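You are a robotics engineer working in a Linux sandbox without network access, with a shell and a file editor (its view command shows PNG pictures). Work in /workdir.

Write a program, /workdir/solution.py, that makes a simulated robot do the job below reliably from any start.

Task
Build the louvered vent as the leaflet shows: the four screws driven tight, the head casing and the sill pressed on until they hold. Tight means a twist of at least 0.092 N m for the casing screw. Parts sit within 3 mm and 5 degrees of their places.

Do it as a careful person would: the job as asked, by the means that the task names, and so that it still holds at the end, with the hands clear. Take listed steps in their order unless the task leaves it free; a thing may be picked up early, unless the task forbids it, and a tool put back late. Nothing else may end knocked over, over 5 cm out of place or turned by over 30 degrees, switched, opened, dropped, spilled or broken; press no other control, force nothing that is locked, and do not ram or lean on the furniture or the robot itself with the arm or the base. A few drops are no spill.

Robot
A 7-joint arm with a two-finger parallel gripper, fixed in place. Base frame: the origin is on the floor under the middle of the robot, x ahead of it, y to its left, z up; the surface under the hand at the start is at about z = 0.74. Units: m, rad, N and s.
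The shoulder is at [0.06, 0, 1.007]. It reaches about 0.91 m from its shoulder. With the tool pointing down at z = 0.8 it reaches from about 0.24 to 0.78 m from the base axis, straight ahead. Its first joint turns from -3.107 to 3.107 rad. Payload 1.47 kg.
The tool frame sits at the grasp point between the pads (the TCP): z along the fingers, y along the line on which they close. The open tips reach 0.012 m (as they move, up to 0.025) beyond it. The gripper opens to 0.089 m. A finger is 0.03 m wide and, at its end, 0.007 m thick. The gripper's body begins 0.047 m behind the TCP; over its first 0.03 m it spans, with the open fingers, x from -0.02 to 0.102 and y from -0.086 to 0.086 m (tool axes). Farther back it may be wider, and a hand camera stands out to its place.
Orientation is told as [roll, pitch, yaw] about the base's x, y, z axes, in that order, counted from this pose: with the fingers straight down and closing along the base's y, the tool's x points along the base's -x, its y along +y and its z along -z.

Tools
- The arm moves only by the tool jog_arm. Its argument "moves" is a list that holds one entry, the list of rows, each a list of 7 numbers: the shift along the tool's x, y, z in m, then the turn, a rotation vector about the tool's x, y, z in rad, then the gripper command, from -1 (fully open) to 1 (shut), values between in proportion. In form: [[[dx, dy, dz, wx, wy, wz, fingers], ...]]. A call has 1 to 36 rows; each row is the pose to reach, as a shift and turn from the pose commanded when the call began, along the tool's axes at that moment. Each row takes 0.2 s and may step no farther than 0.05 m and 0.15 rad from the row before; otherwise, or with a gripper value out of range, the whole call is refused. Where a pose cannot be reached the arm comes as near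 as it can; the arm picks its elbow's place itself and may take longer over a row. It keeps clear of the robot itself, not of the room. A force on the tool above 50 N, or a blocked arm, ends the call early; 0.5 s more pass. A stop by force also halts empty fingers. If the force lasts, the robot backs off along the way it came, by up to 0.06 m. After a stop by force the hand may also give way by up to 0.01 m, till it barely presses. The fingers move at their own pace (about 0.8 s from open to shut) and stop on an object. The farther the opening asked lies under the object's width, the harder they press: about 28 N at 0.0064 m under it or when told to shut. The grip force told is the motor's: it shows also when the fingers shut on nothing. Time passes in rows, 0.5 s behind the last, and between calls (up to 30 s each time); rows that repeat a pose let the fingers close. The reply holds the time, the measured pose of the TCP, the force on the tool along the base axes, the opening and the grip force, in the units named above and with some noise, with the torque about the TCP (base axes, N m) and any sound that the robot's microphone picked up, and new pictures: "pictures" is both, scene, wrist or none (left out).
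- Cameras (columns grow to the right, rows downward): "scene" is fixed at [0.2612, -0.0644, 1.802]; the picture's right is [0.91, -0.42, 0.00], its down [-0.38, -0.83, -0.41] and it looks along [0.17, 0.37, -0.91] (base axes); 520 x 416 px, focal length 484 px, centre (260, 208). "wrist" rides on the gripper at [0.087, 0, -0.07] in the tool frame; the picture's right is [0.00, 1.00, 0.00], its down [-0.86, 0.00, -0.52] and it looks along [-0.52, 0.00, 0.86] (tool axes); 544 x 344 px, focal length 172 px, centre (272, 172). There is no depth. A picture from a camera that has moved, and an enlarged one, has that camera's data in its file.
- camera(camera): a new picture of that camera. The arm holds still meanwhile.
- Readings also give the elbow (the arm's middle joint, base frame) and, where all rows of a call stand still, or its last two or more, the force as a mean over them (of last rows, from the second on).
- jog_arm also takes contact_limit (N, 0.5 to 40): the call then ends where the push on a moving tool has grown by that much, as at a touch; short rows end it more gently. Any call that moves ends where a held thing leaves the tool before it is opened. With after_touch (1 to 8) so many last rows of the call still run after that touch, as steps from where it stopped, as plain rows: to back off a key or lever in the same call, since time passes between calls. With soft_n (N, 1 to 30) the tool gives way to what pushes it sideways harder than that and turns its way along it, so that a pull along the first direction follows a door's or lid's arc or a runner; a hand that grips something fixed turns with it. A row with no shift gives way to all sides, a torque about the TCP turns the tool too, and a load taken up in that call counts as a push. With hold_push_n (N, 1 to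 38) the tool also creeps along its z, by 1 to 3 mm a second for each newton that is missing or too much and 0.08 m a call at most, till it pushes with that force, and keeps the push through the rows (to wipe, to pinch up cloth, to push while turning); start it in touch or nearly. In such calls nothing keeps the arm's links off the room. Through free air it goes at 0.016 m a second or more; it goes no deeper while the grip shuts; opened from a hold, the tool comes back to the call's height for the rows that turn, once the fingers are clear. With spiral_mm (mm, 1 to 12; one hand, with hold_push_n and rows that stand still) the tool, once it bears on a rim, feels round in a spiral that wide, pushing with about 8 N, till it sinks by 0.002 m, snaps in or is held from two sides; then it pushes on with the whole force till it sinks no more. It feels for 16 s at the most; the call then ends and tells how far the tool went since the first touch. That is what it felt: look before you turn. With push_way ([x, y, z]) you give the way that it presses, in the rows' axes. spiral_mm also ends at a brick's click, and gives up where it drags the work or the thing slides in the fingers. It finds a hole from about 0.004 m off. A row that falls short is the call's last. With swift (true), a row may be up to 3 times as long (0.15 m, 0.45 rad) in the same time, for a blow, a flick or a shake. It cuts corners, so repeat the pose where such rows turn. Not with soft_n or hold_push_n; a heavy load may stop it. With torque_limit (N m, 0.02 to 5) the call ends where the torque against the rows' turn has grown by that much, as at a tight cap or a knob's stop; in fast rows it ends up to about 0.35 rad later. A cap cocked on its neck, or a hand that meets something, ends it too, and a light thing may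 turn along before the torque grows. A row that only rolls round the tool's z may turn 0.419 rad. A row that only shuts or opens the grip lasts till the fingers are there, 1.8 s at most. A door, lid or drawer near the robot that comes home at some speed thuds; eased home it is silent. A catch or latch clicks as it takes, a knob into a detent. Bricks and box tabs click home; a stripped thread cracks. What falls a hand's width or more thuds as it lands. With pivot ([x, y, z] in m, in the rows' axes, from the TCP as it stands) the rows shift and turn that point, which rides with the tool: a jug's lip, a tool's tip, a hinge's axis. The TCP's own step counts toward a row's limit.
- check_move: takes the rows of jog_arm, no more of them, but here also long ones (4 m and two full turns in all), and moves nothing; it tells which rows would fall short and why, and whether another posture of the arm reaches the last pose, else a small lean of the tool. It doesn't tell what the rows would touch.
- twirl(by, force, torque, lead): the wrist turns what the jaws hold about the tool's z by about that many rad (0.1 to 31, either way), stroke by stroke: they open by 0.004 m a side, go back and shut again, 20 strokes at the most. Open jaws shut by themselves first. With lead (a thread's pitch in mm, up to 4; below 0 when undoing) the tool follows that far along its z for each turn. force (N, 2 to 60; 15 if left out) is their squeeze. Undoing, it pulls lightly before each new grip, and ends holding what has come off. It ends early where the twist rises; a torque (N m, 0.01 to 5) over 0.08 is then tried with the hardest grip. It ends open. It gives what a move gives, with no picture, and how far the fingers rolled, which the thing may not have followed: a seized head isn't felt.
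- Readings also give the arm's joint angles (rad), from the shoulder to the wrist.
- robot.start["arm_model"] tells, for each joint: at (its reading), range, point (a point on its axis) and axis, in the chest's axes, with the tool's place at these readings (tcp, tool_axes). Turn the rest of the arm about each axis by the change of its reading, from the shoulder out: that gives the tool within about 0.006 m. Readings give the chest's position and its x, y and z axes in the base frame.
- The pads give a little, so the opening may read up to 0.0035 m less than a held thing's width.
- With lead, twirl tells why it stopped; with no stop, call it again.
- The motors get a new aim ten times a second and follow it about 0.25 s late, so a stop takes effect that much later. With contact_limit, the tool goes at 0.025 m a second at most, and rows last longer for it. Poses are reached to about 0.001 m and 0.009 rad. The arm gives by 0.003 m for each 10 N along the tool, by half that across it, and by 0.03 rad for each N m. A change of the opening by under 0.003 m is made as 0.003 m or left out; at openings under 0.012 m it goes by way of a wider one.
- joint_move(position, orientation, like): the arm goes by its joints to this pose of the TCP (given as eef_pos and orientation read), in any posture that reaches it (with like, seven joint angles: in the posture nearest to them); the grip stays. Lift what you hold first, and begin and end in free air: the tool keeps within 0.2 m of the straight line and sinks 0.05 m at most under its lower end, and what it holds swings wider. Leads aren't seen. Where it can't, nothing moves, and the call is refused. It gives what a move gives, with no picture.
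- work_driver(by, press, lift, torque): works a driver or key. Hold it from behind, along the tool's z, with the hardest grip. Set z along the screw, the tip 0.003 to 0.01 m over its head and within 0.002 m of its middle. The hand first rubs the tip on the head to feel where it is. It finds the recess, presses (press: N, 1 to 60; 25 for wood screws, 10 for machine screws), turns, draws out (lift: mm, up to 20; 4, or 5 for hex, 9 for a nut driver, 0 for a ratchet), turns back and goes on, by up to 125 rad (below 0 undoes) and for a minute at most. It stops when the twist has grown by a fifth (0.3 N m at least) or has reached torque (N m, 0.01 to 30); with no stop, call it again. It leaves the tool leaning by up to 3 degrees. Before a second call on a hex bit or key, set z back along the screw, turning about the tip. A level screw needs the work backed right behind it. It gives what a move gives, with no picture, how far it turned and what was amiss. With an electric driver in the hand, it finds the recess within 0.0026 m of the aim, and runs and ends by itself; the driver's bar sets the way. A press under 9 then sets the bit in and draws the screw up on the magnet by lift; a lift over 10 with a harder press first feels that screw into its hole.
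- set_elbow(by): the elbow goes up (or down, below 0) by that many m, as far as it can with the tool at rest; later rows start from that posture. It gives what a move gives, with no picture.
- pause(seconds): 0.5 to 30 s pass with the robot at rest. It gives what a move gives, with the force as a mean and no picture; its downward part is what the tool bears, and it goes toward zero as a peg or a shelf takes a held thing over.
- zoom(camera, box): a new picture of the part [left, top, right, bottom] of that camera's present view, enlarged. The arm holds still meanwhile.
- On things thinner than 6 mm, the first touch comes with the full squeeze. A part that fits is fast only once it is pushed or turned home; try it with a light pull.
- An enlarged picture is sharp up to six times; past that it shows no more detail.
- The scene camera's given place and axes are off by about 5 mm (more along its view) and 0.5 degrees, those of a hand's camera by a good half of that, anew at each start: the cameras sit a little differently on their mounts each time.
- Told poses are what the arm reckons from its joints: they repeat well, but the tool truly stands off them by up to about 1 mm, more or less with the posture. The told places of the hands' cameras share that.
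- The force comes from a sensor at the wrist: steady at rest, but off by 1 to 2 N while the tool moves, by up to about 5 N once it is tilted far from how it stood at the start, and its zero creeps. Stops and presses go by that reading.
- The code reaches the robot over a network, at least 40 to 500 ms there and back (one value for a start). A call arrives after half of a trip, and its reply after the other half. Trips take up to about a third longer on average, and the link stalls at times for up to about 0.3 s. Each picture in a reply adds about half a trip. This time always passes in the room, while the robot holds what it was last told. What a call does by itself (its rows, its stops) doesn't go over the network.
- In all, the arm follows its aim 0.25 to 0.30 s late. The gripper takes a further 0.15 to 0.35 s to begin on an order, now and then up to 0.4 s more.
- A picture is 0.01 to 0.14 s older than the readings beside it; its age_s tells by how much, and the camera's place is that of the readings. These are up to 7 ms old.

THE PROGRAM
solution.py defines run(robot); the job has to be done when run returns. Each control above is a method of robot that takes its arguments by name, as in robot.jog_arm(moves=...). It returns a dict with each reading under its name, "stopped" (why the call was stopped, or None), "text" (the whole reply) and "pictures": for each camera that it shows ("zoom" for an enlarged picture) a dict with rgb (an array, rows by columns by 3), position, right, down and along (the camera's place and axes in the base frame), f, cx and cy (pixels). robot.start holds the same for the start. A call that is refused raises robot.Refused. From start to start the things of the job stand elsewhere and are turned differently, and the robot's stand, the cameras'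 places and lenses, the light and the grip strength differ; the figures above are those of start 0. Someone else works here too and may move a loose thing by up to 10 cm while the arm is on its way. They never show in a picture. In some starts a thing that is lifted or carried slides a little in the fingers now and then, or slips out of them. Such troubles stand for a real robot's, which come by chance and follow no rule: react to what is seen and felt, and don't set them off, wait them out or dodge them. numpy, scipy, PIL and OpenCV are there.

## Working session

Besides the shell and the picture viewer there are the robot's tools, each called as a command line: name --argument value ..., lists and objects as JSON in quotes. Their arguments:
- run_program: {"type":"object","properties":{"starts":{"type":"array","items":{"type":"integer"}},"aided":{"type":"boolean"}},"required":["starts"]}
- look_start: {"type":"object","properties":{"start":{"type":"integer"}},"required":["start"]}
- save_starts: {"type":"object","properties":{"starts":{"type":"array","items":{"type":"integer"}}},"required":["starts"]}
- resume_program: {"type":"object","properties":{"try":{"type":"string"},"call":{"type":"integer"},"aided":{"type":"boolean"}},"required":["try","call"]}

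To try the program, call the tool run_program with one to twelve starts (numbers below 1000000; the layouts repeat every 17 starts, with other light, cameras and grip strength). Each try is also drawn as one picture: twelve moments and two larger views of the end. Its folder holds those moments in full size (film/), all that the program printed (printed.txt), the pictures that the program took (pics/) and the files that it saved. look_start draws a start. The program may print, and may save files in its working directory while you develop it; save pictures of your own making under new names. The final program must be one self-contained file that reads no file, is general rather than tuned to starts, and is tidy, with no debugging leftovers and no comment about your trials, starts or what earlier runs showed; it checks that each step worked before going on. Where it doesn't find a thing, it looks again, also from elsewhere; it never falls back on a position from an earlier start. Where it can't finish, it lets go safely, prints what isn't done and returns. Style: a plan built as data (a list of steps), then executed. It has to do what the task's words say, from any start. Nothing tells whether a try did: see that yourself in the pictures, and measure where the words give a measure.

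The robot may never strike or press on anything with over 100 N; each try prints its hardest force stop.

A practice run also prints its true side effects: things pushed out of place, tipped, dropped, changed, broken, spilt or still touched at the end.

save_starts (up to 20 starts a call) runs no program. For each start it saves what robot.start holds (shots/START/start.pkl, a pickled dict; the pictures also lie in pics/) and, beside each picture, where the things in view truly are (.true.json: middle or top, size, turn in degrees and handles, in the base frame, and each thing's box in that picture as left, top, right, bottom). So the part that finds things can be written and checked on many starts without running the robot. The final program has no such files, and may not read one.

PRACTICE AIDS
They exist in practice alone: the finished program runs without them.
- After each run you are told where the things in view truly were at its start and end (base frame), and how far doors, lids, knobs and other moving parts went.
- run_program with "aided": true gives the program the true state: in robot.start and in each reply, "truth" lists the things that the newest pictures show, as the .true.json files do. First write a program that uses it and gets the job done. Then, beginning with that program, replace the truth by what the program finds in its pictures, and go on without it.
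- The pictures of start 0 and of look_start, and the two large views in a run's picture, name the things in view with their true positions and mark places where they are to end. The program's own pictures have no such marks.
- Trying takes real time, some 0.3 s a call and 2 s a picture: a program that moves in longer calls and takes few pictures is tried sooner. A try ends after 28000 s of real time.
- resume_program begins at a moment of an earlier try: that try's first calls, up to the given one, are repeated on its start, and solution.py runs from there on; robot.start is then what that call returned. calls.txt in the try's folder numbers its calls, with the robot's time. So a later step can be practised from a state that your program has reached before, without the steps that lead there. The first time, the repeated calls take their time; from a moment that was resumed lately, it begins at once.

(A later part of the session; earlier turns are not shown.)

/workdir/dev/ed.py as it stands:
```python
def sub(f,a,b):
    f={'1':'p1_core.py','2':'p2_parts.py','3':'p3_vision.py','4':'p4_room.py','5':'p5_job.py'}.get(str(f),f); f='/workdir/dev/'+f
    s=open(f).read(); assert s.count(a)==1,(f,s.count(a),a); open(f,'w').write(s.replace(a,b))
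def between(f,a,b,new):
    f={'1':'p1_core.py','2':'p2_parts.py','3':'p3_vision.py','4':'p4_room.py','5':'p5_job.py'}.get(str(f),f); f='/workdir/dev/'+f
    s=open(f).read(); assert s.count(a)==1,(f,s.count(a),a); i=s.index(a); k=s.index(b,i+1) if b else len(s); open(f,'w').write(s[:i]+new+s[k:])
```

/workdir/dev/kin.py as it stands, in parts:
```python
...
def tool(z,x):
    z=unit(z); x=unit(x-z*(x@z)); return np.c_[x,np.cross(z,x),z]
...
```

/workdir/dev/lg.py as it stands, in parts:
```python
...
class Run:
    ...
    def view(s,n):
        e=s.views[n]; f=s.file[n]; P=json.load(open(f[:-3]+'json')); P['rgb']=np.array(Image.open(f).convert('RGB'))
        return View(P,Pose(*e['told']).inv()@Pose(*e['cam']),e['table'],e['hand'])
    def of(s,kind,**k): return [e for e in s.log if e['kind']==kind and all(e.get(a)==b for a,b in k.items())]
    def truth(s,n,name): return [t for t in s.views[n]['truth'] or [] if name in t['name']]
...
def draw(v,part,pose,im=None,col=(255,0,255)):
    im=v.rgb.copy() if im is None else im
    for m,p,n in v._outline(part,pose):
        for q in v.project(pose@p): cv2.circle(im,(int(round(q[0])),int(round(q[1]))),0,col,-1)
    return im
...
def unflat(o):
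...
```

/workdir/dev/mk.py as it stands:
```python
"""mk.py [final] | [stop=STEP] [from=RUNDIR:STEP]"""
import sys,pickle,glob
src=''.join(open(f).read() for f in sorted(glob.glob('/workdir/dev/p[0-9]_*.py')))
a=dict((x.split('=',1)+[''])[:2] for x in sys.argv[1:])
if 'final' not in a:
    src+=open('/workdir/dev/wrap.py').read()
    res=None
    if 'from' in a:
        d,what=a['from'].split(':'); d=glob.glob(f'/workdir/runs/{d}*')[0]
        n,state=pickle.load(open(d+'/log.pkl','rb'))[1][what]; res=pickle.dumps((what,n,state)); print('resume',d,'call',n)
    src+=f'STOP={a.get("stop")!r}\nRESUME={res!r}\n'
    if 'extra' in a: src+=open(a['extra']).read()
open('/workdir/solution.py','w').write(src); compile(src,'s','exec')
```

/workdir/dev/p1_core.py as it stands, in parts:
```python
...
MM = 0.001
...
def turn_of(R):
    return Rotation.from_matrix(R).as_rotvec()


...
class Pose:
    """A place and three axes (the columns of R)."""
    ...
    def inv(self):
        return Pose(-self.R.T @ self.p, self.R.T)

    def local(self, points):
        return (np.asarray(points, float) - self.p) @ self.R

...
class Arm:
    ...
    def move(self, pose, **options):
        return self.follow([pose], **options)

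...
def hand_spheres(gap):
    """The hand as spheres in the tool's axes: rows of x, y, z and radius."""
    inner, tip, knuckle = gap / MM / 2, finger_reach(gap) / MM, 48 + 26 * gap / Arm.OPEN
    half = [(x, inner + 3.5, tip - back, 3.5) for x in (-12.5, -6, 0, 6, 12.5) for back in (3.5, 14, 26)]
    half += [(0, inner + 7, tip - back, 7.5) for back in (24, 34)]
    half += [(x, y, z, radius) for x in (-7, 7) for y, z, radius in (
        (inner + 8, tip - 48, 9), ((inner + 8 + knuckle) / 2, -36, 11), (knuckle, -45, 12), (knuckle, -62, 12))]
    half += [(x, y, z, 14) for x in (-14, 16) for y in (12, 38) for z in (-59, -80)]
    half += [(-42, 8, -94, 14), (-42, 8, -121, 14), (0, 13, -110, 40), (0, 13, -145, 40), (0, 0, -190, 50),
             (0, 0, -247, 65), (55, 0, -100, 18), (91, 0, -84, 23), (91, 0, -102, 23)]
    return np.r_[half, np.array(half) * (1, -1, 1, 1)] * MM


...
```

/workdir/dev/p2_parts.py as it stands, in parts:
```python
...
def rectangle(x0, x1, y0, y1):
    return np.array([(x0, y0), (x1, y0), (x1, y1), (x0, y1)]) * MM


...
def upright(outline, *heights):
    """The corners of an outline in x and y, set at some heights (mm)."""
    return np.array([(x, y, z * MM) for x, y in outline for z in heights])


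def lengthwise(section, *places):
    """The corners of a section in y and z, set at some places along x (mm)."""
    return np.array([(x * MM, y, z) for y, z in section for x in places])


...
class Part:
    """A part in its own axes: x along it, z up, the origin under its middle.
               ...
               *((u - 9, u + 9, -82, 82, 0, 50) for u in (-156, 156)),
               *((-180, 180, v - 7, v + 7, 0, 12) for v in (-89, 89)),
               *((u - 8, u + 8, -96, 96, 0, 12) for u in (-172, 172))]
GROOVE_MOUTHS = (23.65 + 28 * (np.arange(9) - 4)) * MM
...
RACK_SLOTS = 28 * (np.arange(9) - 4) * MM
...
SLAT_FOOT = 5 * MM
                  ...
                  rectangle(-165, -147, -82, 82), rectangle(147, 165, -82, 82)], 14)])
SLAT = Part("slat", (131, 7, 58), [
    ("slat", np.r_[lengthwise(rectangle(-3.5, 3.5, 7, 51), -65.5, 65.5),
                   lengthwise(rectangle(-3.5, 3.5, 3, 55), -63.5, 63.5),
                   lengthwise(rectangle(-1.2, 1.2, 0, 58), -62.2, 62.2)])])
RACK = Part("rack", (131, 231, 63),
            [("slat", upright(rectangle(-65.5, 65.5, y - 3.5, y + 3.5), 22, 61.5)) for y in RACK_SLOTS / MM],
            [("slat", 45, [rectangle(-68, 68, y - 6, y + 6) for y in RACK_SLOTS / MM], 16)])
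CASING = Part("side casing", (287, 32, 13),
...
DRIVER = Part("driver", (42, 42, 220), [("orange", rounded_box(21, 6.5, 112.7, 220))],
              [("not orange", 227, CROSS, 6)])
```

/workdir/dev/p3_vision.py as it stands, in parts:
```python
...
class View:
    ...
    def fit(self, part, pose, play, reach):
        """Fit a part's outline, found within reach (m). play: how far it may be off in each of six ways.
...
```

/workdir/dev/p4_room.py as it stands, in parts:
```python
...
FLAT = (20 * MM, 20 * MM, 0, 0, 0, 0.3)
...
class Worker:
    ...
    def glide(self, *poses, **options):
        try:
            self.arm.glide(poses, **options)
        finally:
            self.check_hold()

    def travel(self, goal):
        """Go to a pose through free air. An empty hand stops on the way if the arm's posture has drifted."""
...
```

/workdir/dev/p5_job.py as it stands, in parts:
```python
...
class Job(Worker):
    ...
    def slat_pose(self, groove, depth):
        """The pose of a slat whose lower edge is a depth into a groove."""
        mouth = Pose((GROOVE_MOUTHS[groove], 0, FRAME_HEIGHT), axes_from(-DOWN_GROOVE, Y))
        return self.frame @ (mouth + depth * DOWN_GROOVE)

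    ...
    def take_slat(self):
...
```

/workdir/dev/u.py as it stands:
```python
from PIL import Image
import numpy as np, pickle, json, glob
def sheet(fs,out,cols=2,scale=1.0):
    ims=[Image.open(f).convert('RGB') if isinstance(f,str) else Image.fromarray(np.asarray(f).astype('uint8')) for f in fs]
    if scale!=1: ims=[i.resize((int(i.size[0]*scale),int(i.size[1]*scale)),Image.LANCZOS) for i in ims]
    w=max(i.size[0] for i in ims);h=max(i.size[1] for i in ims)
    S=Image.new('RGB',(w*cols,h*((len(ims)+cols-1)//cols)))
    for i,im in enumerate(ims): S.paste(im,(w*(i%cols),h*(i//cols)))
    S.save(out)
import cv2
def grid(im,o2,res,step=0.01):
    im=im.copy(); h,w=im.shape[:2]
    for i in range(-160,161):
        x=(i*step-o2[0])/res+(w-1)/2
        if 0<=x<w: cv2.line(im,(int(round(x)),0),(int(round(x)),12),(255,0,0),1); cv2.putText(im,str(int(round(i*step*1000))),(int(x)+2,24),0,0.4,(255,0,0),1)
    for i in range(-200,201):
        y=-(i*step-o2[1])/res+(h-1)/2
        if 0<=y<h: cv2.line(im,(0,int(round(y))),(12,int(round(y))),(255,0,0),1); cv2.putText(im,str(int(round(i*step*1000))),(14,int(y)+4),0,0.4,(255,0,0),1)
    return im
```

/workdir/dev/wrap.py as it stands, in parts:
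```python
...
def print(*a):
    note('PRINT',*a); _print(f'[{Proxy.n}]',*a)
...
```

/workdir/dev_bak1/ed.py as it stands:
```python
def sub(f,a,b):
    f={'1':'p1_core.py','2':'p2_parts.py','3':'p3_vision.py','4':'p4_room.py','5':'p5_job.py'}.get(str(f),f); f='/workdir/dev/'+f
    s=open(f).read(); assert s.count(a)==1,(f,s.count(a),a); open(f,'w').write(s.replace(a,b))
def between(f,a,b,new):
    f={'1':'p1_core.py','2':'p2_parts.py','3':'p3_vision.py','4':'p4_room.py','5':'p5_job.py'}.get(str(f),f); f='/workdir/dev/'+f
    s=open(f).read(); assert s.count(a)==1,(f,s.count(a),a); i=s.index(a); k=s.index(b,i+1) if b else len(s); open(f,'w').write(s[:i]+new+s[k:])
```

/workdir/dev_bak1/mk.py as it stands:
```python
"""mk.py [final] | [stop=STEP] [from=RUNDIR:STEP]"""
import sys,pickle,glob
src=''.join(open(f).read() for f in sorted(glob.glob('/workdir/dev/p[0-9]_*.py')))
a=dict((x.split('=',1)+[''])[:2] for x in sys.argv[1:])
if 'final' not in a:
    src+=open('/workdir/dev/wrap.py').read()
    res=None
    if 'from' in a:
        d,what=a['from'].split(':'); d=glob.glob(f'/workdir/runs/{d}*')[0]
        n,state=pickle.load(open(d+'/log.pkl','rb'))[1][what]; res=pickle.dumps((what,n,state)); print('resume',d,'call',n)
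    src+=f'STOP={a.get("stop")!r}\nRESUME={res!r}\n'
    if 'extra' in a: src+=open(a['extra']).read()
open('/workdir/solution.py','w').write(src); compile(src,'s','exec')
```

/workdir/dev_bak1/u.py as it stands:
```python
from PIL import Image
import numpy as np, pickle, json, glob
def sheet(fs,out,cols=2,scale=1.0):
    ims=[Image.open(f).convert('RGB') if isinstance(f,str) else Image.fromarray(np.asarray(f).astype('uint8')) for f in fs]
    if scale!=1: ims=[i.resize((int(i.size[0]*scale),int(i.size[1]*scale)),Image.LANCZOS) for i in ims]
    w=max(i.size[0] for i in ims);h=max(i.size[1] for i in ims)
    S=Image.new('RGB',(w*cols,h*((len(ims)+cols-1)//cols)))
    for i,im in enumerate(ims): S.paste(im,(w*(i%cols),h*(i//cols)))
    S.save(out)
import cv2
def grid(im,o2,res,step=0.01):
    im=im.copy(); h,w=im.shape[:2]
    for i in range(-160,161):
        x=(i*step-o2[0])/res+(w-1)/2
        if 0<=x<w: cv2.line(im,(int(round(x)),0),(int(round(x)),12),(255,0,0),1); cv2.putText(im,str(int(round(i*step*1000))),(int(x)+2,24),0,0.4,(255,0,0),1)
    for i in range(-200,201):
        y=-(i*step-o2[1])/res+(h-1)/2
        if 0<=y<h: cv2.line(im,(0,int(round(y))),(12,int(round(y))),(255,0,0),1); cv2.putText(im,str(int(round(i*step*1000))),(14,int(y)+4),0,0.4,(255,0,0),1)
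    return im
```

```bash
cd /workdir/dev; cat > e_.py <<'EOF'
from ed import *
sub(1,'''    half += [(0, inner + 7, tip - back, 7.5) for back in (24, 34)]
''','''    half += [(x, inner + 9, tip - back, 4) for x in (-4, 4) for back in (10, 17, 25, 34)]
''')
sub(1,"for back in (3.5, 14, 26)]","for back in (3.5, 12, 22)]")
sub(2,'''               *((-180, 180, v - 7, v + 7, 0, 12) for v in (-89, 89)),
               *((u - 8, u + 8, -96, 96, 0, 12) for u in (-172, 172))]''','''               (-160, 160, -99, -82, 0, 16), (-182, -165, -78, 78, 0, 16)]''')
between(2,'SLAT = Part(','''            [("slat", 45''','''SLAT = Part("slat", (131, 7, 58), [
    ("slat", np.r_[lengthwise(rectangle(-3.5, 3.5, 7, 51), -65.5, 65.5),
                   lengthwise(rectangle(-3.5, 3.5, 3, 55), -63.5, 63.5),
                   lengthwise(rectangle(-1.2, 1.2, 0, 58), -62.2, 62.2)])])
SLOTTED = np.r_[SLAT.corners[SLAT.corners[:, 2] > 0.02] + SLAT_FOOT * Z, upright(rectangle(-65.5, 65.5, -3.5, 3.5), 25)]
RACK = Part("rack", (131, 231, 63), [("slat", SLOTTED + y * Y) for y in RACK_SLOTS],
''')
EOF
python3 e_.py; cat > t29.py <<'EOF'
__name__='x'; exec(open('/workdir/dev/lg.py').read())
import os
for d in sorted(glob.glob('/workdir/runs/03[36]_*')):
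    r=Run(os.path.basename(d)); e=r.of('fit',part='rack')[-1]; v=r.view(e['n'])
    T=np.array([t['centre'] for t in r.truth(e['n'],'slat')]); out=[]
    p,sh=v.fit(RACK,Pose(*e['pose']),FLAT,6*MM); p2,sh2=v.fit(RACK,Pose(*e['pose']),(0.02,0.02,0.002,0,0,0.3),6*MM)
    for P in (Pose(*e['out']),p,p2):
        L=P.local(T)*1000; k=np.polyfit(L[:,1],L[:,0],1); out.append('%.1f %.1f %.1f sl %.1f'%(k[1],L[:,1].mean(),L[:,2].mean()-34,k[0]*112))
    print(d[-10:],' | '.join(out),'%.2f %.2f'%(e['share'],sh),p.local(v.camera.p)*1000)
EOF
python3 t29.py
```

```text
033_start1 1.5 0.4 0.2 sl 0.7 | 0.6 0.4 0.2 sl 0.6 | 0.6 0.3 0.9 sl 0.6 0.40 0.58 [ -1.4  -3.4 360. ]
033_start3 0.0 -0.1 0.4 sl 0.2 | 0.6 -0.1 0.4 sl 0.1 | 0.6 -0.1 1.4 sl 0.1 0.50 0.62 [ -3.3   2.2 360.2]
033_start4 1.0 0.1 0.4 sl -0.3 | 0.1 0.1 0.4 sl -0.4 | 0.1 0.0 1.1 sl -0.5 0.34 0.55 [  1.   -2.6 357.5]
033_start5 -0.2 -0.2 0.0 sl 0.8 | -0.6 -0.2 0.0 sl 0.5 | -0.6 -0.2 0.5 sl 0.5 0.47 0.57 [  3.5   0.1 354.4]
033_start6 1.8 0.2 0.2 sl 0.7 | 1.1 0.2 0.2 sl 0.5 | 1.0 0.2 -5.8 sl 0.2 0.43 0.56 [ -1.4  -2.5 361.6]
033_start7 0.9 -0.7 0.1 sl 1.4 | 0.3 -0.8 0.1 sl 1.2 | 0.2 -0.5 -6.1 sl 1.2 0.42 0.58 [  4.1   0.  364.5]
036_start4 1.1 0.3 0.7 sl -0.2 | 0.2 0.3 0.7 sl -0.3 | 0.3 0.2 -5.2 sl -0.6 0.41 0.58 [ -1.1  -2.6 357.6]
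036_start5 0.2 0.0 -0.0 sl 0.7 | -0.4 -0.0 -0.0 sl 0.4 | -0.4 -0.0 0.8 sl 0.4 0.44 0.55 [  0.1  -1.6 354.7]
036_start6 2.0 0.4 0.3 sl 0.7 | 1.3 0.4 0.3 sl 0.6 | 1.3 0.3 1.3 sl 0.6 0.46 0.59 [ -0.9  -1.1 362.2]
```

```bash
cd /workdir/dev; cat > x_p.py <<'EOF'

def probe(self):
    self.take_slat(); g,depth=self.target
    self.travel(self.slat_pose(g,-0.045)@self.hold.inv())
    for name,opt in (('lim4',dict(contact_limit=4)),('lim9',dict(contact_limit=9)),('soft2',dict(contact_limit=9,soft_n=2,step=0.003))):
        out=[]
        for al,ac in ((0,0),(2,0),(-2,0),(3.5,0),(-3.5,0),(0,1.2),(0,-1.2),(0,2.4),(0,-2.4),(2,1.5),(-2,-1.5)):
            hand=Pose((al*MM,ac*MM,0))@self.hold.inv()
            self.glide(self.slat_pose(g,-0.008)@hand); f0=self.arm.force
            st=self.arm.move(self.slat_pose(g,depth)@hand,**opt)
            S=self.slat_pose(g,0); P=S.inv()@self.arm.tool@self.hold
            out.append(f'{al},{ac}: {np.round(P.p*1000,1)} r{np.round(np.degrees(turn_of(P.R)),1)} F{np.round(S.R.T@(self.arm.force-f0),0)}'.replace('  ',' '))
            self.arm.move(self.arm.aim+0.035*S.z,step=0.01)
        self.travel(self.slat_pose(g,-0.045)@self.hold.inv())
        print(name,'\n'.join(out))
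    raise SystemExit
PLAN=[(s[0],probe) if s[0]=='slat 2' else s for s in PLAN]
EOF
python3 mk.py "from=036_start5:slat 2" extra=x_p.py
```

```text
resume /workdir/runs/036_start5 call 61
```

resume_program --try "036_start5" --call 61 --aided true

```text
start 5: the program ran to its end; ended at 249 s after 114 calls; force stops 0; side effects: vent slat7 is still touched; picture: runs/038_start5/film.png
truly, at the start (base frame, m): louver slat middle [0.161, 0.444, 0.774], turned 45.0 degrees; louver slat middle [0.181, 0.464, 0.774], turned 45.0 degrees; louver slat middle [0.201, 0.484, 0.774], turned 45.0 degrees; louver slat middle [0.221, 0.503, 0.774], turned 45.0 degrees; louver slat middle [0.24, 0.523, 0.774], turned 45.0 degrees; louver slat middle [0.26, 0.543, 0.774], turned 45.0 degrees; louver slat middle [0.28, 0.563, 0.774], turned 45.0 degrees; louver slat middle [0.3, 0.583, 0.774], turned 45.0 degrees; louver slat middle [0.32, 0.602, 0.774], turned 45.0 degrees; side casing middle [0.328, 0.215, 0.746], turned -47.0 degrees; side casing middle [0.345, 0.295, 0.746], turned -48.0 degrees; head casing middle [0.591, 0.105, 0.755], turned -45.0 degrees; dark sill middle [0.695, 0.054, 0.753], turned -45.0 degrees; casing screw middle [0.683, -0.151, 0.743], turned 60.0 degrees; vent frame middle [0.499, 0.357, 0.769], turned -45.0 degrees; vent leaflet middle [0.619, 0.549, 0.873], turned -41.0 degrees
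truly, at the end (base frame, m): louver slat middle [0.161, 0.444, 0.774], turned 45.0 degrees; louver slat middle [0.181, 0.464, 0.774], turned 45.0 degrees; louver slat middle [0.201, 0.484, 0.774], turned 45.0 degrees; louver slat middle [0.221, 0.503, 0.774], turned 45.0 degrees; louver slat middle [0.24, 0.523, 0.774], turned 45.0 degrees; louver slat middle [0.26, 0.543, 0.774], turned 45.0 degrees; louver slat middle [0.28, 0.563, 0.774], turned 45.0 degrees; louver slat middle [0.517, 0.346, 0.843], turned -45.0 degrees; louver slat middle [0.438, 0.417, 0.767], turned -45.0 degrees; side casing middle [0.328, 0.215, 0.746], turned -47.0 degrees; side casing middle [0.345, 0.295, 0.746], turned -48.0 degrees; head casing middle [0.591, 0.105, 0.755], turned -45.0 degrees; dark sill middle [0.695, 0.054, 0.753], turned -45.0 degrees; casing screw middle [0.683, -0.151, 0.743], turned 60.0 degrees; vent frame middle [0.498, 0.357, 0.769], turned -45.0 degrees; vent leaflet middle [0.619, 0.549, 0.873], turned -41.0 degrees
truly, parts that move: way bar (green end pushed in: it drives in; red: o slides from -5 (shut) to 5 (open) mm: 5 at the start, 5 to 5 on the way, 5 at the end
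[105] lim4 0,0: [ -0.2  0.6 -24. ] r[ 0.1 0.2 -0.1] F[-1. 2. -0.]
2,0: [2.2 0.2 0.1] r[ 0. 0. -0.] F[-0. -0. 0.]
-2,0: [ -1.3  0.3 -23.6] r[ 0. -0. -0.1] F[0. 0. 0.]
3.5,0: [ 3.9 0.6 -0.5] r[ 0.1 -0.3 0.3] F[-0. 1. 1.]
-3.5,0: [ -2.2  0. -19.3] r[ 0. -0.3 -0. ] F[ 2. -0. -1.]
0,1.2: [ 0.1  1.3 -23.4] r[-0.1 -0.2 0. ] F[-0. -0. -0.]
0,-1.2: [-0.2 -0.9 2. ] r[ 0.1 -0.2 -0. ] F[-0. 1. 0.]
0,2.4: [ 0.1  1.5 -22.8] r[-0. -0. 0.] F[ 0. -2. 1.]
0,-2.4: [ 0.6 -1.6 2.9] r[ 0.1 -0.  0.1] F[ 0. 1. -0.]
2,1.5: [ 2.6 1.4 -1.8] r[ 0. -0.2 0.2] F[-0. 1. 1.]
-2,-1.5: [-1.9 -1.2 2.5] r[ 0.1 -0.2 0.1] F[-0. 1. -0.]
[140] lim9 0,0: [ -0.7  0.6 -24.9] r[0. 0.3 0.1] F[-0. 1. 1.]
2,0: [ 0.2 1.4 -6.3] r[0.1 0.4 0.1] F[-3. 1. 1.]
-2,0: [ -2.2  0.6 -23.5] r[0. 0.1 0.1] F[1. 0. 1.]
3.5,0: [ 5.3 2. -4.5] r[ 0.3 -0.7 0.4] F[-0. 0. -0.]
-3.5,0: [ -2.7  0.5 -24. ] r[ 0.1 -0. -0. ] F[2. 1. 1.]
0,1.2: [ 1.6 2.6 -8.3] r[-0.1 -0.9 0.4] F[-0. 1. 1.]
0,-1.2: [ 1.1 -0.1 -9.8] r[ 0.3 -0.8 0.1] F[ 0. 0. -0.]
0,2.4: [ 1.2  4.8 -16.5] r[ 0.2 -0.7 0.5] F[0. 2. 2.]
0,-2.4: [ 0.7 -1. -10.1] r[ 0. -0.6 0.3] F[-0. 1. -0.]
2,1.5: [ 3.  2.9 -15.7] r[ 0. -0.9 0.3] F[-0. 1. 0.]
-2,-1.5: [ -0.1  1.4 -16.7] r[ 0.3 -0.9 0.6] F[0. 3. 1.]
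[175] soft2 0,0: [ 1.6  1.8 -19. ] r[ 0.5 -1.2 0.6] F[-2. 3. 6.]
2,0: [ 2.5 -0. -17.9] r[ 0.2 -0.4 0.4] F[-1. 0. 0.]
-2,0: [ -0.8  1. -19.7] r[ 0.2 -0.7 0.1] F[-2. 3. 4.]
3.5,0: [ 4.5  1.3 -20. ] r[-0.1 -0.8 0.3] F[-1. 3. 7.]
-3.5,0: [ -2.9  0.6 -21.3] r[ 0.4 -0.4 0.1] F[-0. 1. 1.]
0,1.2: [ 1.1  2. -21.2] r[-0.1 -0.5 0.4] F[0. 1. 3.]
0,-1.2: [ 1.  1.4 -20.4] r[ 0.6 -0.5 0.2] F[-1. 5. 7.]
0,2.4: [ 0.8  2.9 -22.1] r[-0. -0.3 0.2] F[-2. 2. 6.]
0,-2.4: [ 1.4 -2. -15.4] r[-0.1 -0.7 0.1] F[0. 1. 1.]
2,1.5: [ 3.  2.1 -21.1] r[ 0.1 -0.4 0.3] F[-1. 2. 4.]
-2,-1.5: [ -0.2  1.5 -21.4] r[ 0.2 -0.7 0.3] F[-1. 0. 0.]
[175] exit
```

```bash
cd /workdir/dev; cat > t30.py <<'EOF'
__name__='x'; exec(open('/workdir/dev/lg.py').read())
ims=[]
for name in ('036_start6','036_start5','033_start3','032_start0'):
    r=Run(name); j=unflat(r.saved['drive screw 1'][1]); out=[]
    es=r.of('held',part='driver') or [e for e in r.of('fit',part='driver') if e['held']]
    for e in es[:6]:
        pose=Pose(*e['tool'])@Pose(*e['hold']) if 'tool' in e else Pose(*e['pose']); v=r.view(e['n']); T=r.truth(e['n'],'electric')
        a=[]
        for play in ((4*MM,0.3*MM,8*MM,0,0.005,0),(4*MM,0.3*MM,8*MM,0,0.02,0)):
            up=Pose(0.19*Z); big=Part('d',(1,1,1),[(m,c-up.p) for m,c in DRIVER.pieces])
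            p,sh=v.fit(big,pose@up,play,8*MM); p=p@up.inv(); a.append(f'{pose.local(p.p)*1000} {sh:.2f}')
        print(name,e['n'],*a,'truth',[pose.local(t['centre'])*1000-(0,0,152) for t in T[:1]])
    ims.append(draw(v,DRIVER,p))
sheet(ims,'/workdir/pics/a.png',2,1)
EOF
python3 t30.py
```

```text
036_start6 499 [-5.6 -0.1 -3.7] 0.32 [-5.9 -0.1 -3.8] 0.33 truth [array([-5.1,  0.1,  0.3])]
036_start6 502 [-4.7 -0.2 -2.8] 0.22 [-3.9 -0.2 -2.8] 0.22 truth [array([-4.8, -0.2,  0.7])]
036_start6 518 [-5.1  0.4 -3.4] 0.22 [-4.5  0.4 -3.3] 0.22 truth [array([-4.3,  0.4, -0. ])]
036_start6 531 [-4.7  0.  -3.1] 0.23 [-3.8  0.  -3.1] 0.23 truth [array([-4.2,  0. , -0. ])]
036_start6 544 [-4.5  0.3 -3.1] 0.48 [-4.2  0.3 -3. ] 0.48 truth [array([-4.5,  0.2,  0.3])]
036_start6 557 [-4.8 -0.1 -3.3] 0.22 [-4.4 -0.1 -3.3] 0.22 truth [array([-4.8, -0.1,  0.6])]
036_start5 452 [ 1.   0.1 -1.2] 0.72 [-0.6  0.1 -1.3] 0.72 truth [array([-0.5,  0.9,  1. ])]
033_start3 466 [ 0.7  0.4 -0.4] 0.33 [ 1.2  0.4 -0.4] 0.33 truth []
033_start3 471 [ 0.   1.  -1.2] 0.45 [ 0.6  1.  -1.2] 0.44 truth []
033_start3 485 [-6.  -0.4 -1.6] 0.28 [-5.9 -0.4 -1.5] 0.29 truth []
033_start3 499 [ 3.9  1.2 -0.2] 0.31 [ 4.4  1.2 -0.1] 0.29 truth []
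033_start3 512 [ 4.5  0.4 -0.6] 0.30 [ 4.3  0.4 -0.5] 0.28 truth []
033_start3 525 [-1.1  0.6 -1.3] 0.29 [-3.7  0.6 -1.3] 0.27 truth []
032_start0 455 [ 0.3  0.7 -0.8] 0.92 [ 0.5  0.7 -0.7] 0.95 truth []
032_start0 467 [ 0.4  0.9 -0.3] 0.92 [-1.   0.9 -0.4] 0.95 truth []
032_start0 479 [ 6.7  1.3 -0.4] 0.82 [ 6.6  1.3 -0.5] 0.95 truth []
032_start0 492 [ 0.9  1.2 -1.2] 0.34 [ 0.9  1.2 -1.2] 0.34 truth []
032_start0 504 [ 0.4  0.6 -0.7] 0.89 [-1.7  0.6 -0.8] 0.89 truth []
```

```bash
cd /workdir/dev; wc -l p*.py; cat p1_core.py
```

```text
  333 p1_core.py
  126 p2_parts.py
  280 p3_vision.py
  230 p4_room.py
  624 p5_job.py
 1593 total
from collections import defaultdict
from itertools import product

import cv2
import numpy as np
from scipy import ndimage
from scipy.optimize import least_squares
from scipy.spatial.transform import Rotation

X, Y, Z = np.eye(3)
MM = 0.001
DEG = np.pi / 180
TOOL_DOWN = np.diag([-1.0, 1.0, -1.0])


class Trouble(Exception):
    """A step could not be done."""


# ---------------------------------------------------------------- geometry

def unit(v):
    v = np.asarray(v, float)
    return v / np.linalg.norm(v)


def turn(vector):
    return cv2.Rodrigues(np.asarray(vector, float))[0]


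def turn_of(R):
    return Rotation.from_matrix(R).as_rotvec()


def turn_between(a, b):
    """The rotation vector of the least turn that takes one unit vector to another."""
    axis = np.cross(a, b)
    sine = np.linalg.norm(axis)
    return axis * np.arctan2(sine, a @ b) / max(sine, 1e-12)


def heading(yaw):
    return np.array([np.cos(yaw), np.sin(yaw), 0.0])


def axes_from(z, x):
    """Axes whose z is given and whose x lies as near to x as it can."""
    z = unit(z)
    x = unit(x - z * (x @ z))
    return np.column_stack([x, np.cross(z, x), z])


class Pose:
    """A place and three axes (the columns of R)."""

    def __init__(self, p=(0, 0, 0), R=np.eye(3)):
        self.p, self.R = np.array(p, float), np.array(R, float)

    @staticmethod
    def flat(x, y, z, yaw):
        return Pose((x, y, z), turn(Z * yaw))

    def __matmul__(self, other):
        if isinstance(other, Pose):
            return Pose(self.p + self.R @ other.p, self.R @ other.R)
        return self.p + np.asarray(other, float) @ self.R.T

    def __add__(self, shift):
        return Pose(self.p + shift, self.R)

    def __sub__(self, shift):
        return Pose(self.p - shift, self.R)

    def inv(self):
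        return Pose(-self.R.T @ self.p, self.R.T)

    def local(self, points):
        return (np.asarray(points, float) - self.p) @ self.R

    def toward(self, other, share):
        spin = turn_of(self.R.T @ other.R)
        return Pose(self.p + share * (other.p - self.p), self.R @ turn(share * spin))

    def gap_to(self, other):
        """The distance and the angle between two poses."""
        return np.linalg.norm(other.p - self.p), np.linalg.norm(turn_of(self.R.T @ other.R))

    x = property(lambda self: self.R[:, 0])
    y = property(lambda self: self.R[:, 1])
    z = property(lambda self: self.R[:, 2])
    yaw = property(lambda self: np.arctan2(self.R[1, 0], self.R[0, 0]))


# ---------------------------------------------------------------- the arm

class Kinematics:
    """The arm's joints, as robot.start tells them."""

    def __init__(self, start):
        model = start["arm_model"]
        chest = Pose(start["chest position"], np.array(start["chest axes"]).T)
        self.at = np.array(model["at"])
        self.low, self.high = np.array(model["range"]).T
        self.points = chest @ np.array(model["point"])
        self.axes = np.array([chest.R @ unit(a) for a in model["axis"]])
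        tool_axes = Rotation.from_matrix(np.array(model["tool_axes"]).T).as_matrix()
        self.tool = chest @ Pose(model["tcp"], tool_axes)
        self.shoulder = self.points[1]

    def outward(self, point):
        """The yaw of the way from the shoulder to a point."""
        return np.arctan2(point[1] - self.shoulder[1], point[0] - self.shoulder[0])

    def forward(self, q):
        """The tool's pose, and a point and the axis of each joint."""
        R, t = np.eye(3), np.zeros(3)
        points, axes = np.empty((7, 3)), np.empty((7, 3))
        for i in range(7):
            points[i], axes[i] = R @ self.points[i] + t, R @ self.axes[i]
            step = turn(self.axes[i] * (q[i] - self.at[i]))
            t = t + R @ (self.points[i] - step @ self.points[i])
            R = R @ step
        return Pose(t, R) @ self.tool, points, axes

    def solve(self, pose, q, rounds=40):
        """Joint angles near q for a pose, the elbow up; None if there are none."""
        q = np.array(q, float)
        free = [0, 1, 3, 4, 5, 6]
        q[2] = 0.0
        for _ in range(rounds):
            tool, points, axes = self.forward(q)
            miss = np.r_[pose.p - tool.p, 0.3 * cv2.Rodrigues(pose.R @ tool.R.T)[0].ravel()]
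            if np.linalg.norm(miss) < 1e-4:
                q[6] = (q[6] + np.pi) % (2 * np.pi) - np.pi
                return q
            J = np.r_[np.cross(axes, tool.p - points).T, 0.3 * axes.T][:, free]
            step = np.linalg.solve(J.T @ J + 2e-5 * np.eye(6), J.T @ miss)
            q[free] += step * min(1.0, 0.5 / np.abs(step).max())
            q[3] = max(q[3], 0.42)
        return None

    def posture(self, pose):
        """The joint angles of the arm's usual posture at a pose, or None."""
        wrist = pose.p - 0.25 * pose.z
        if np.linalg.norm(wrist - self.shoulder) > 0.73:
            return None
        q = np.array([self.outward(wrist), 0.5, 0.0, 1.5, 0.0, 1.1, 0.0])
        tool = self.forward(q)[0]
        q[6] = np.arctan2(pose.x @ tool.y, pose.x @ tool.x)
        return self.solve(pose, q)

    def ease(self, q):
        """How far a posture is from the arm's limits, in rad; below 0 it is out of reach."""
        if q is None:
            return -1.0
        return min((q - self.low).min(), (self.high - q).min(), q[3] - 0.55, 2.75 - q[3],
                   q[5] - 0.15, 1.9 - abs(q[4]))


class Arm:
    """Moves the tool by poses in the base frame."""

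    OPEN = 0.089

    def __init__(self, robot):
        self.robot = robot
        self.model = Kinematics(robot.start)
        self.fingers, self.sounds = -1.0, []
        self._read(robot.start)
        self.aim, self.readings = self.tool, 1

    def _read(self, reply):
        self.reply = reply
        R = Rotation.from_euler("xyz", reply["orientation"]).as_matrix() @ TOOL_DOWN
        self.tool = Pose(reply["eef_pos"], R)
        self.q = np.array(reply["joint angles"])
        self.force = np.array(reply["force"])
        self.moment = np.array(reply["moment"])
        self.gap = reply["finger_gap"]
        self.sounds += [line for line in reply.get("text", "").splitlines() if line.startswith("heard")]

    def _jog(self, poses, **options):
        """One call. Rows count from the commanded pose, which is tracked in self.aim."""
        rows = []
        for pose in poses:
            step = self.aim.inv() @ pose
            rows.append([*map(float, step.p), *map(float, turn_of(step.R)), self.fingers])
        before = self.aim
        self._read(self.robot.jog_arm(moves=[rows], **options))
        distance, angle = self.tool.gap_to(poses[-1])
        yielding = "hold_push_n" in options or "soft_n" in options
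        if self.reply["stopped"] and not yielding and "contact_limit" in options:
            way = poses[-1].p - before.p
            share = (self.tool.p - before.p) @ way / max(way @ way, 1e-12)
            self.aim = before.toward(poses[-1], np.clip(share, 0, 1))
            self.readings = min(self.readings, 4)
        elif self.reply["stopped"] or yielding or distance > 0.008 or angle > 0.06:
            self.aim, self.readings = self.tool, 1
        else:
            self.aim = poses[-1]
        return self.reply["stopped"]

    def follow(self, poses, step=0.045, spin=0.14, hold=0, **options):
        """Go through the poses on straight lines. Tells why the arm was stopped, or None."""
        rows, last = [], self.aim
        for pose in poses:
            distance, angle = last.gap_to(pose)
            count = max(1, int(np.ceil(max(distance / step, angle / spin) - 1e-6)))
            rows += [last.toward(pose, (k + 1) / count) for k in range(count)]
            last = pose
        rows += [last] * hold
        while rows:
            count, spun = 1, 0.0
            while count < min(36, len(rows)) and spun < 2.5:
                spun += rows[count - 1].gap_to(rows[count])[1]
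                count += 1
            stopped = self._jog(rows[:count], **options)
            if stopped or self.aim.gap_to(rows[count - 1])[0] > 1e-4:
                return stopped or "fell short"
            rows = rows[count:]
        return None

    def move(self, pose, **options):
        return self.follow([pose], **options)

    def glide(self, poses, **options):
        """A move through free air, whose end also refines the tracked command."""
        stopped = self.follow(poses, **options)
        if stopped:
            raise Trouble(f"the arm was stopped on its way: {stopped}")
        self.readings = min(self.readings + 1, 8)
        self.aim = self.aim.toward(self.tool, 1 / self.readings)

    def unwinding(self):
        """The postures by which the arm regains its usual one; none if it has not drifted from it."""
        usual = self.model.posture(self.aim)
        if usual is None or np.abs(self.q - usual).max() < 0.6:
            return []
        return np.linspace(self.q, usual, 12)

    def unwind(self):
        orientation = Rotation.from_matrix(self.aim.R @ TOOL_DOWN).as_euler("xyz")
        self._read(self.robot.joint_move(position=self.aim.p.tolist(), orientation=orientation.tolist(),
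                                         like=self.model.posture(self.aim).tolist()))
        self.aim, self.readings = self.tool, 1

    def set_gap(self, gap):
        self.fingers = float(np.clip(1 - 2 * gap / self.OPEN, -1, 1))
        self._jog([self.aim])
        return self.gap

    def rest(self, seconds=0.5):
        self._read(self.robot.pause(seconds=seconds))
        return self.force

    def heard(self, sound):
        """Whether a sound was heard since self.sounds was last cleared."""
        return any(sound in line for line in self.sounds)

    def bear_down(self, force, rows):
        self.move(self.aim, hold=rows, hold_push_n=force, push_way=(self.aim.R.T @ -Z).tolist())

    def ease_off(self, height, **options):
        """Rise from a push, in which the command lay deeper than the tool."""
        self.move(self.aim + height * Z, **options)
        self.aim, self.readings = self.tool, 1

    def raised(self, pose, height):
        """A pose lifted to a height, and drawn in toward the shoulder as far as the reach demands."""
        inward = unit((self.model.shoulder - pose.p) * (1, 1, 0))
        for draw in np.arange(0, 0.2, 0.02):
            raised = pose + max(0, height - pose.p[2]) * Z + draw * inward
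            if raised.gap_to(pose)[0] < 1e-6 or self.model.ease(self.model.posture(raised)) > 0.05:
                return raised
        return pose + max(0, height - pose.p[2]) * Z

    def routes(self, goal, height, level):
        """The ways from above the tool to above a goal: by the joints, or straight with the load kept level."""
        first, last = self.raised(self.aim, height), self.raised(goal, height)
        q0, q1 = self.model.posture(first), self.model.posture(last)
        if q0 is None or q1 is None:
            return
        q0[6] += 2 * np.pi * np.round((self.q[6] - q0[6]) / (2 * np.pi))
        distance = first.gap_to(last)[0]
        if not level:
            count = max(1, int(np.abs(q1 - q0).max() / 0.1), int(distance / 0.04))
            yield [first, *(self.model.forward(q0 + (q1 - q0) * k / count)[0] for k in range(1, count)), last]
            return
        change = last.R @ first.R.T
        tilt = turn_between(change[2], Z)
        nearest = Pose(R=change @ turn(-tilt)).yaw
        for twist in (nearest, nearest - np.copysign(2 * np.pi, nearest)):
            count = max(1, int(np.hypot(twist, np.linalg.norm(tilt)) / 0.11), int(distance / 0.025))
            way = [Pose(first.p + share * (last.p - first.p), turn(share * twist * Z) @ turn(share * tilt) @ first.R)
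                   for share in np.linspace(0, 1, count + 1)]
            postures = [q0] + [self.model.posture(pose) for pose in way[1:]]
            if all(self.model.ease(q) > 0 for q in postures[1:-1]) and np.abs(np.diff(postures, axis=0)).max() < 0.5:
                yield way


def finger_reach(gap):
    """How far the fingertips reach beyond the TCP."""
    return (25 - 13 * (gap / Arm.OPEN) ** 2.5) * MM


def hand_blocks(gap):
    """The corners of the two fingers and of the palm, in the tool's axes."""
    finger = np.array([(x * MM, gap / 2 + y * MM, finger_reach(gap) - back * MM)
                       for x in (-16, 16) for y, back in ((0, 0), (8, 0), (0, 60), (22, 60))])
    palm = np.array([(x, y, z) for x in (-28, 30) for y in (-75, 75) for z in (-45, -90)]) * MM
    return finger, finger * (1, -1, 1), palm


def hand_spheres(gap):
    """The hand as spheres in the tool's axes: rows of x, y, z and radius."""
    inner, tip, knuckle = gap / MM / 2, finger_reach(gap) / MM, 48 + 26 * gap / Arm.OPEN
    half = [(x, inner + 3.5, tip - back, 3.5) for x in (-12.5, -6, 0, 6, 12.5) for back in (3.5, 12, 22)]
    half += [(x, inner + 9, tip - back, 4) for x in (-4, 4) for back in (10, 17, 25, 34)]
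    half += [(x, y, z, radius) for x in (-7, 7) for y, z, radius in (
        (inner + 8, tip - 48, 9), ((inner + 8 + knuckle) / 2, -36, 11), (knuckle, -45, 12), (knuckle, -62, 12))]
    half += [(x, y, z, 14) for x in (-14, 16) for y in (12, 38) for z in (-59, -80)]
    half += [(-42, 8, -94, 14), (-42, 8, -121, 14), (0, 13, -110, 40), (0, 13, -145, 40), (0, 0, -190, 50),
             (0, 0, -247, 65), (55, 0, -100, 18), (91, 0, -84, 23), (91, 0, -102, 23)]
    return np.r_[half, np.array(half) * (1, -1, 1, 1)] * MM


def grasp(point, yaw, lean, width, edge=0.0, roll=0.0):
    """The tool's pose that has the fingertips at a point: their middle, or a place along their edge.

    The camera points toward the yaw; a lean above 0 raises it, about the line on which the jaws close.
    """
    R = turn(heading(yaw) * roll) @ axes_from(-Z, heading(yaw)) @ turn(Y * lean)
    return Pose(np.asarray(point) + 3 * MM * Z - R @ (edge, 0, finger_reach(width) - 3 * MM), R)
```

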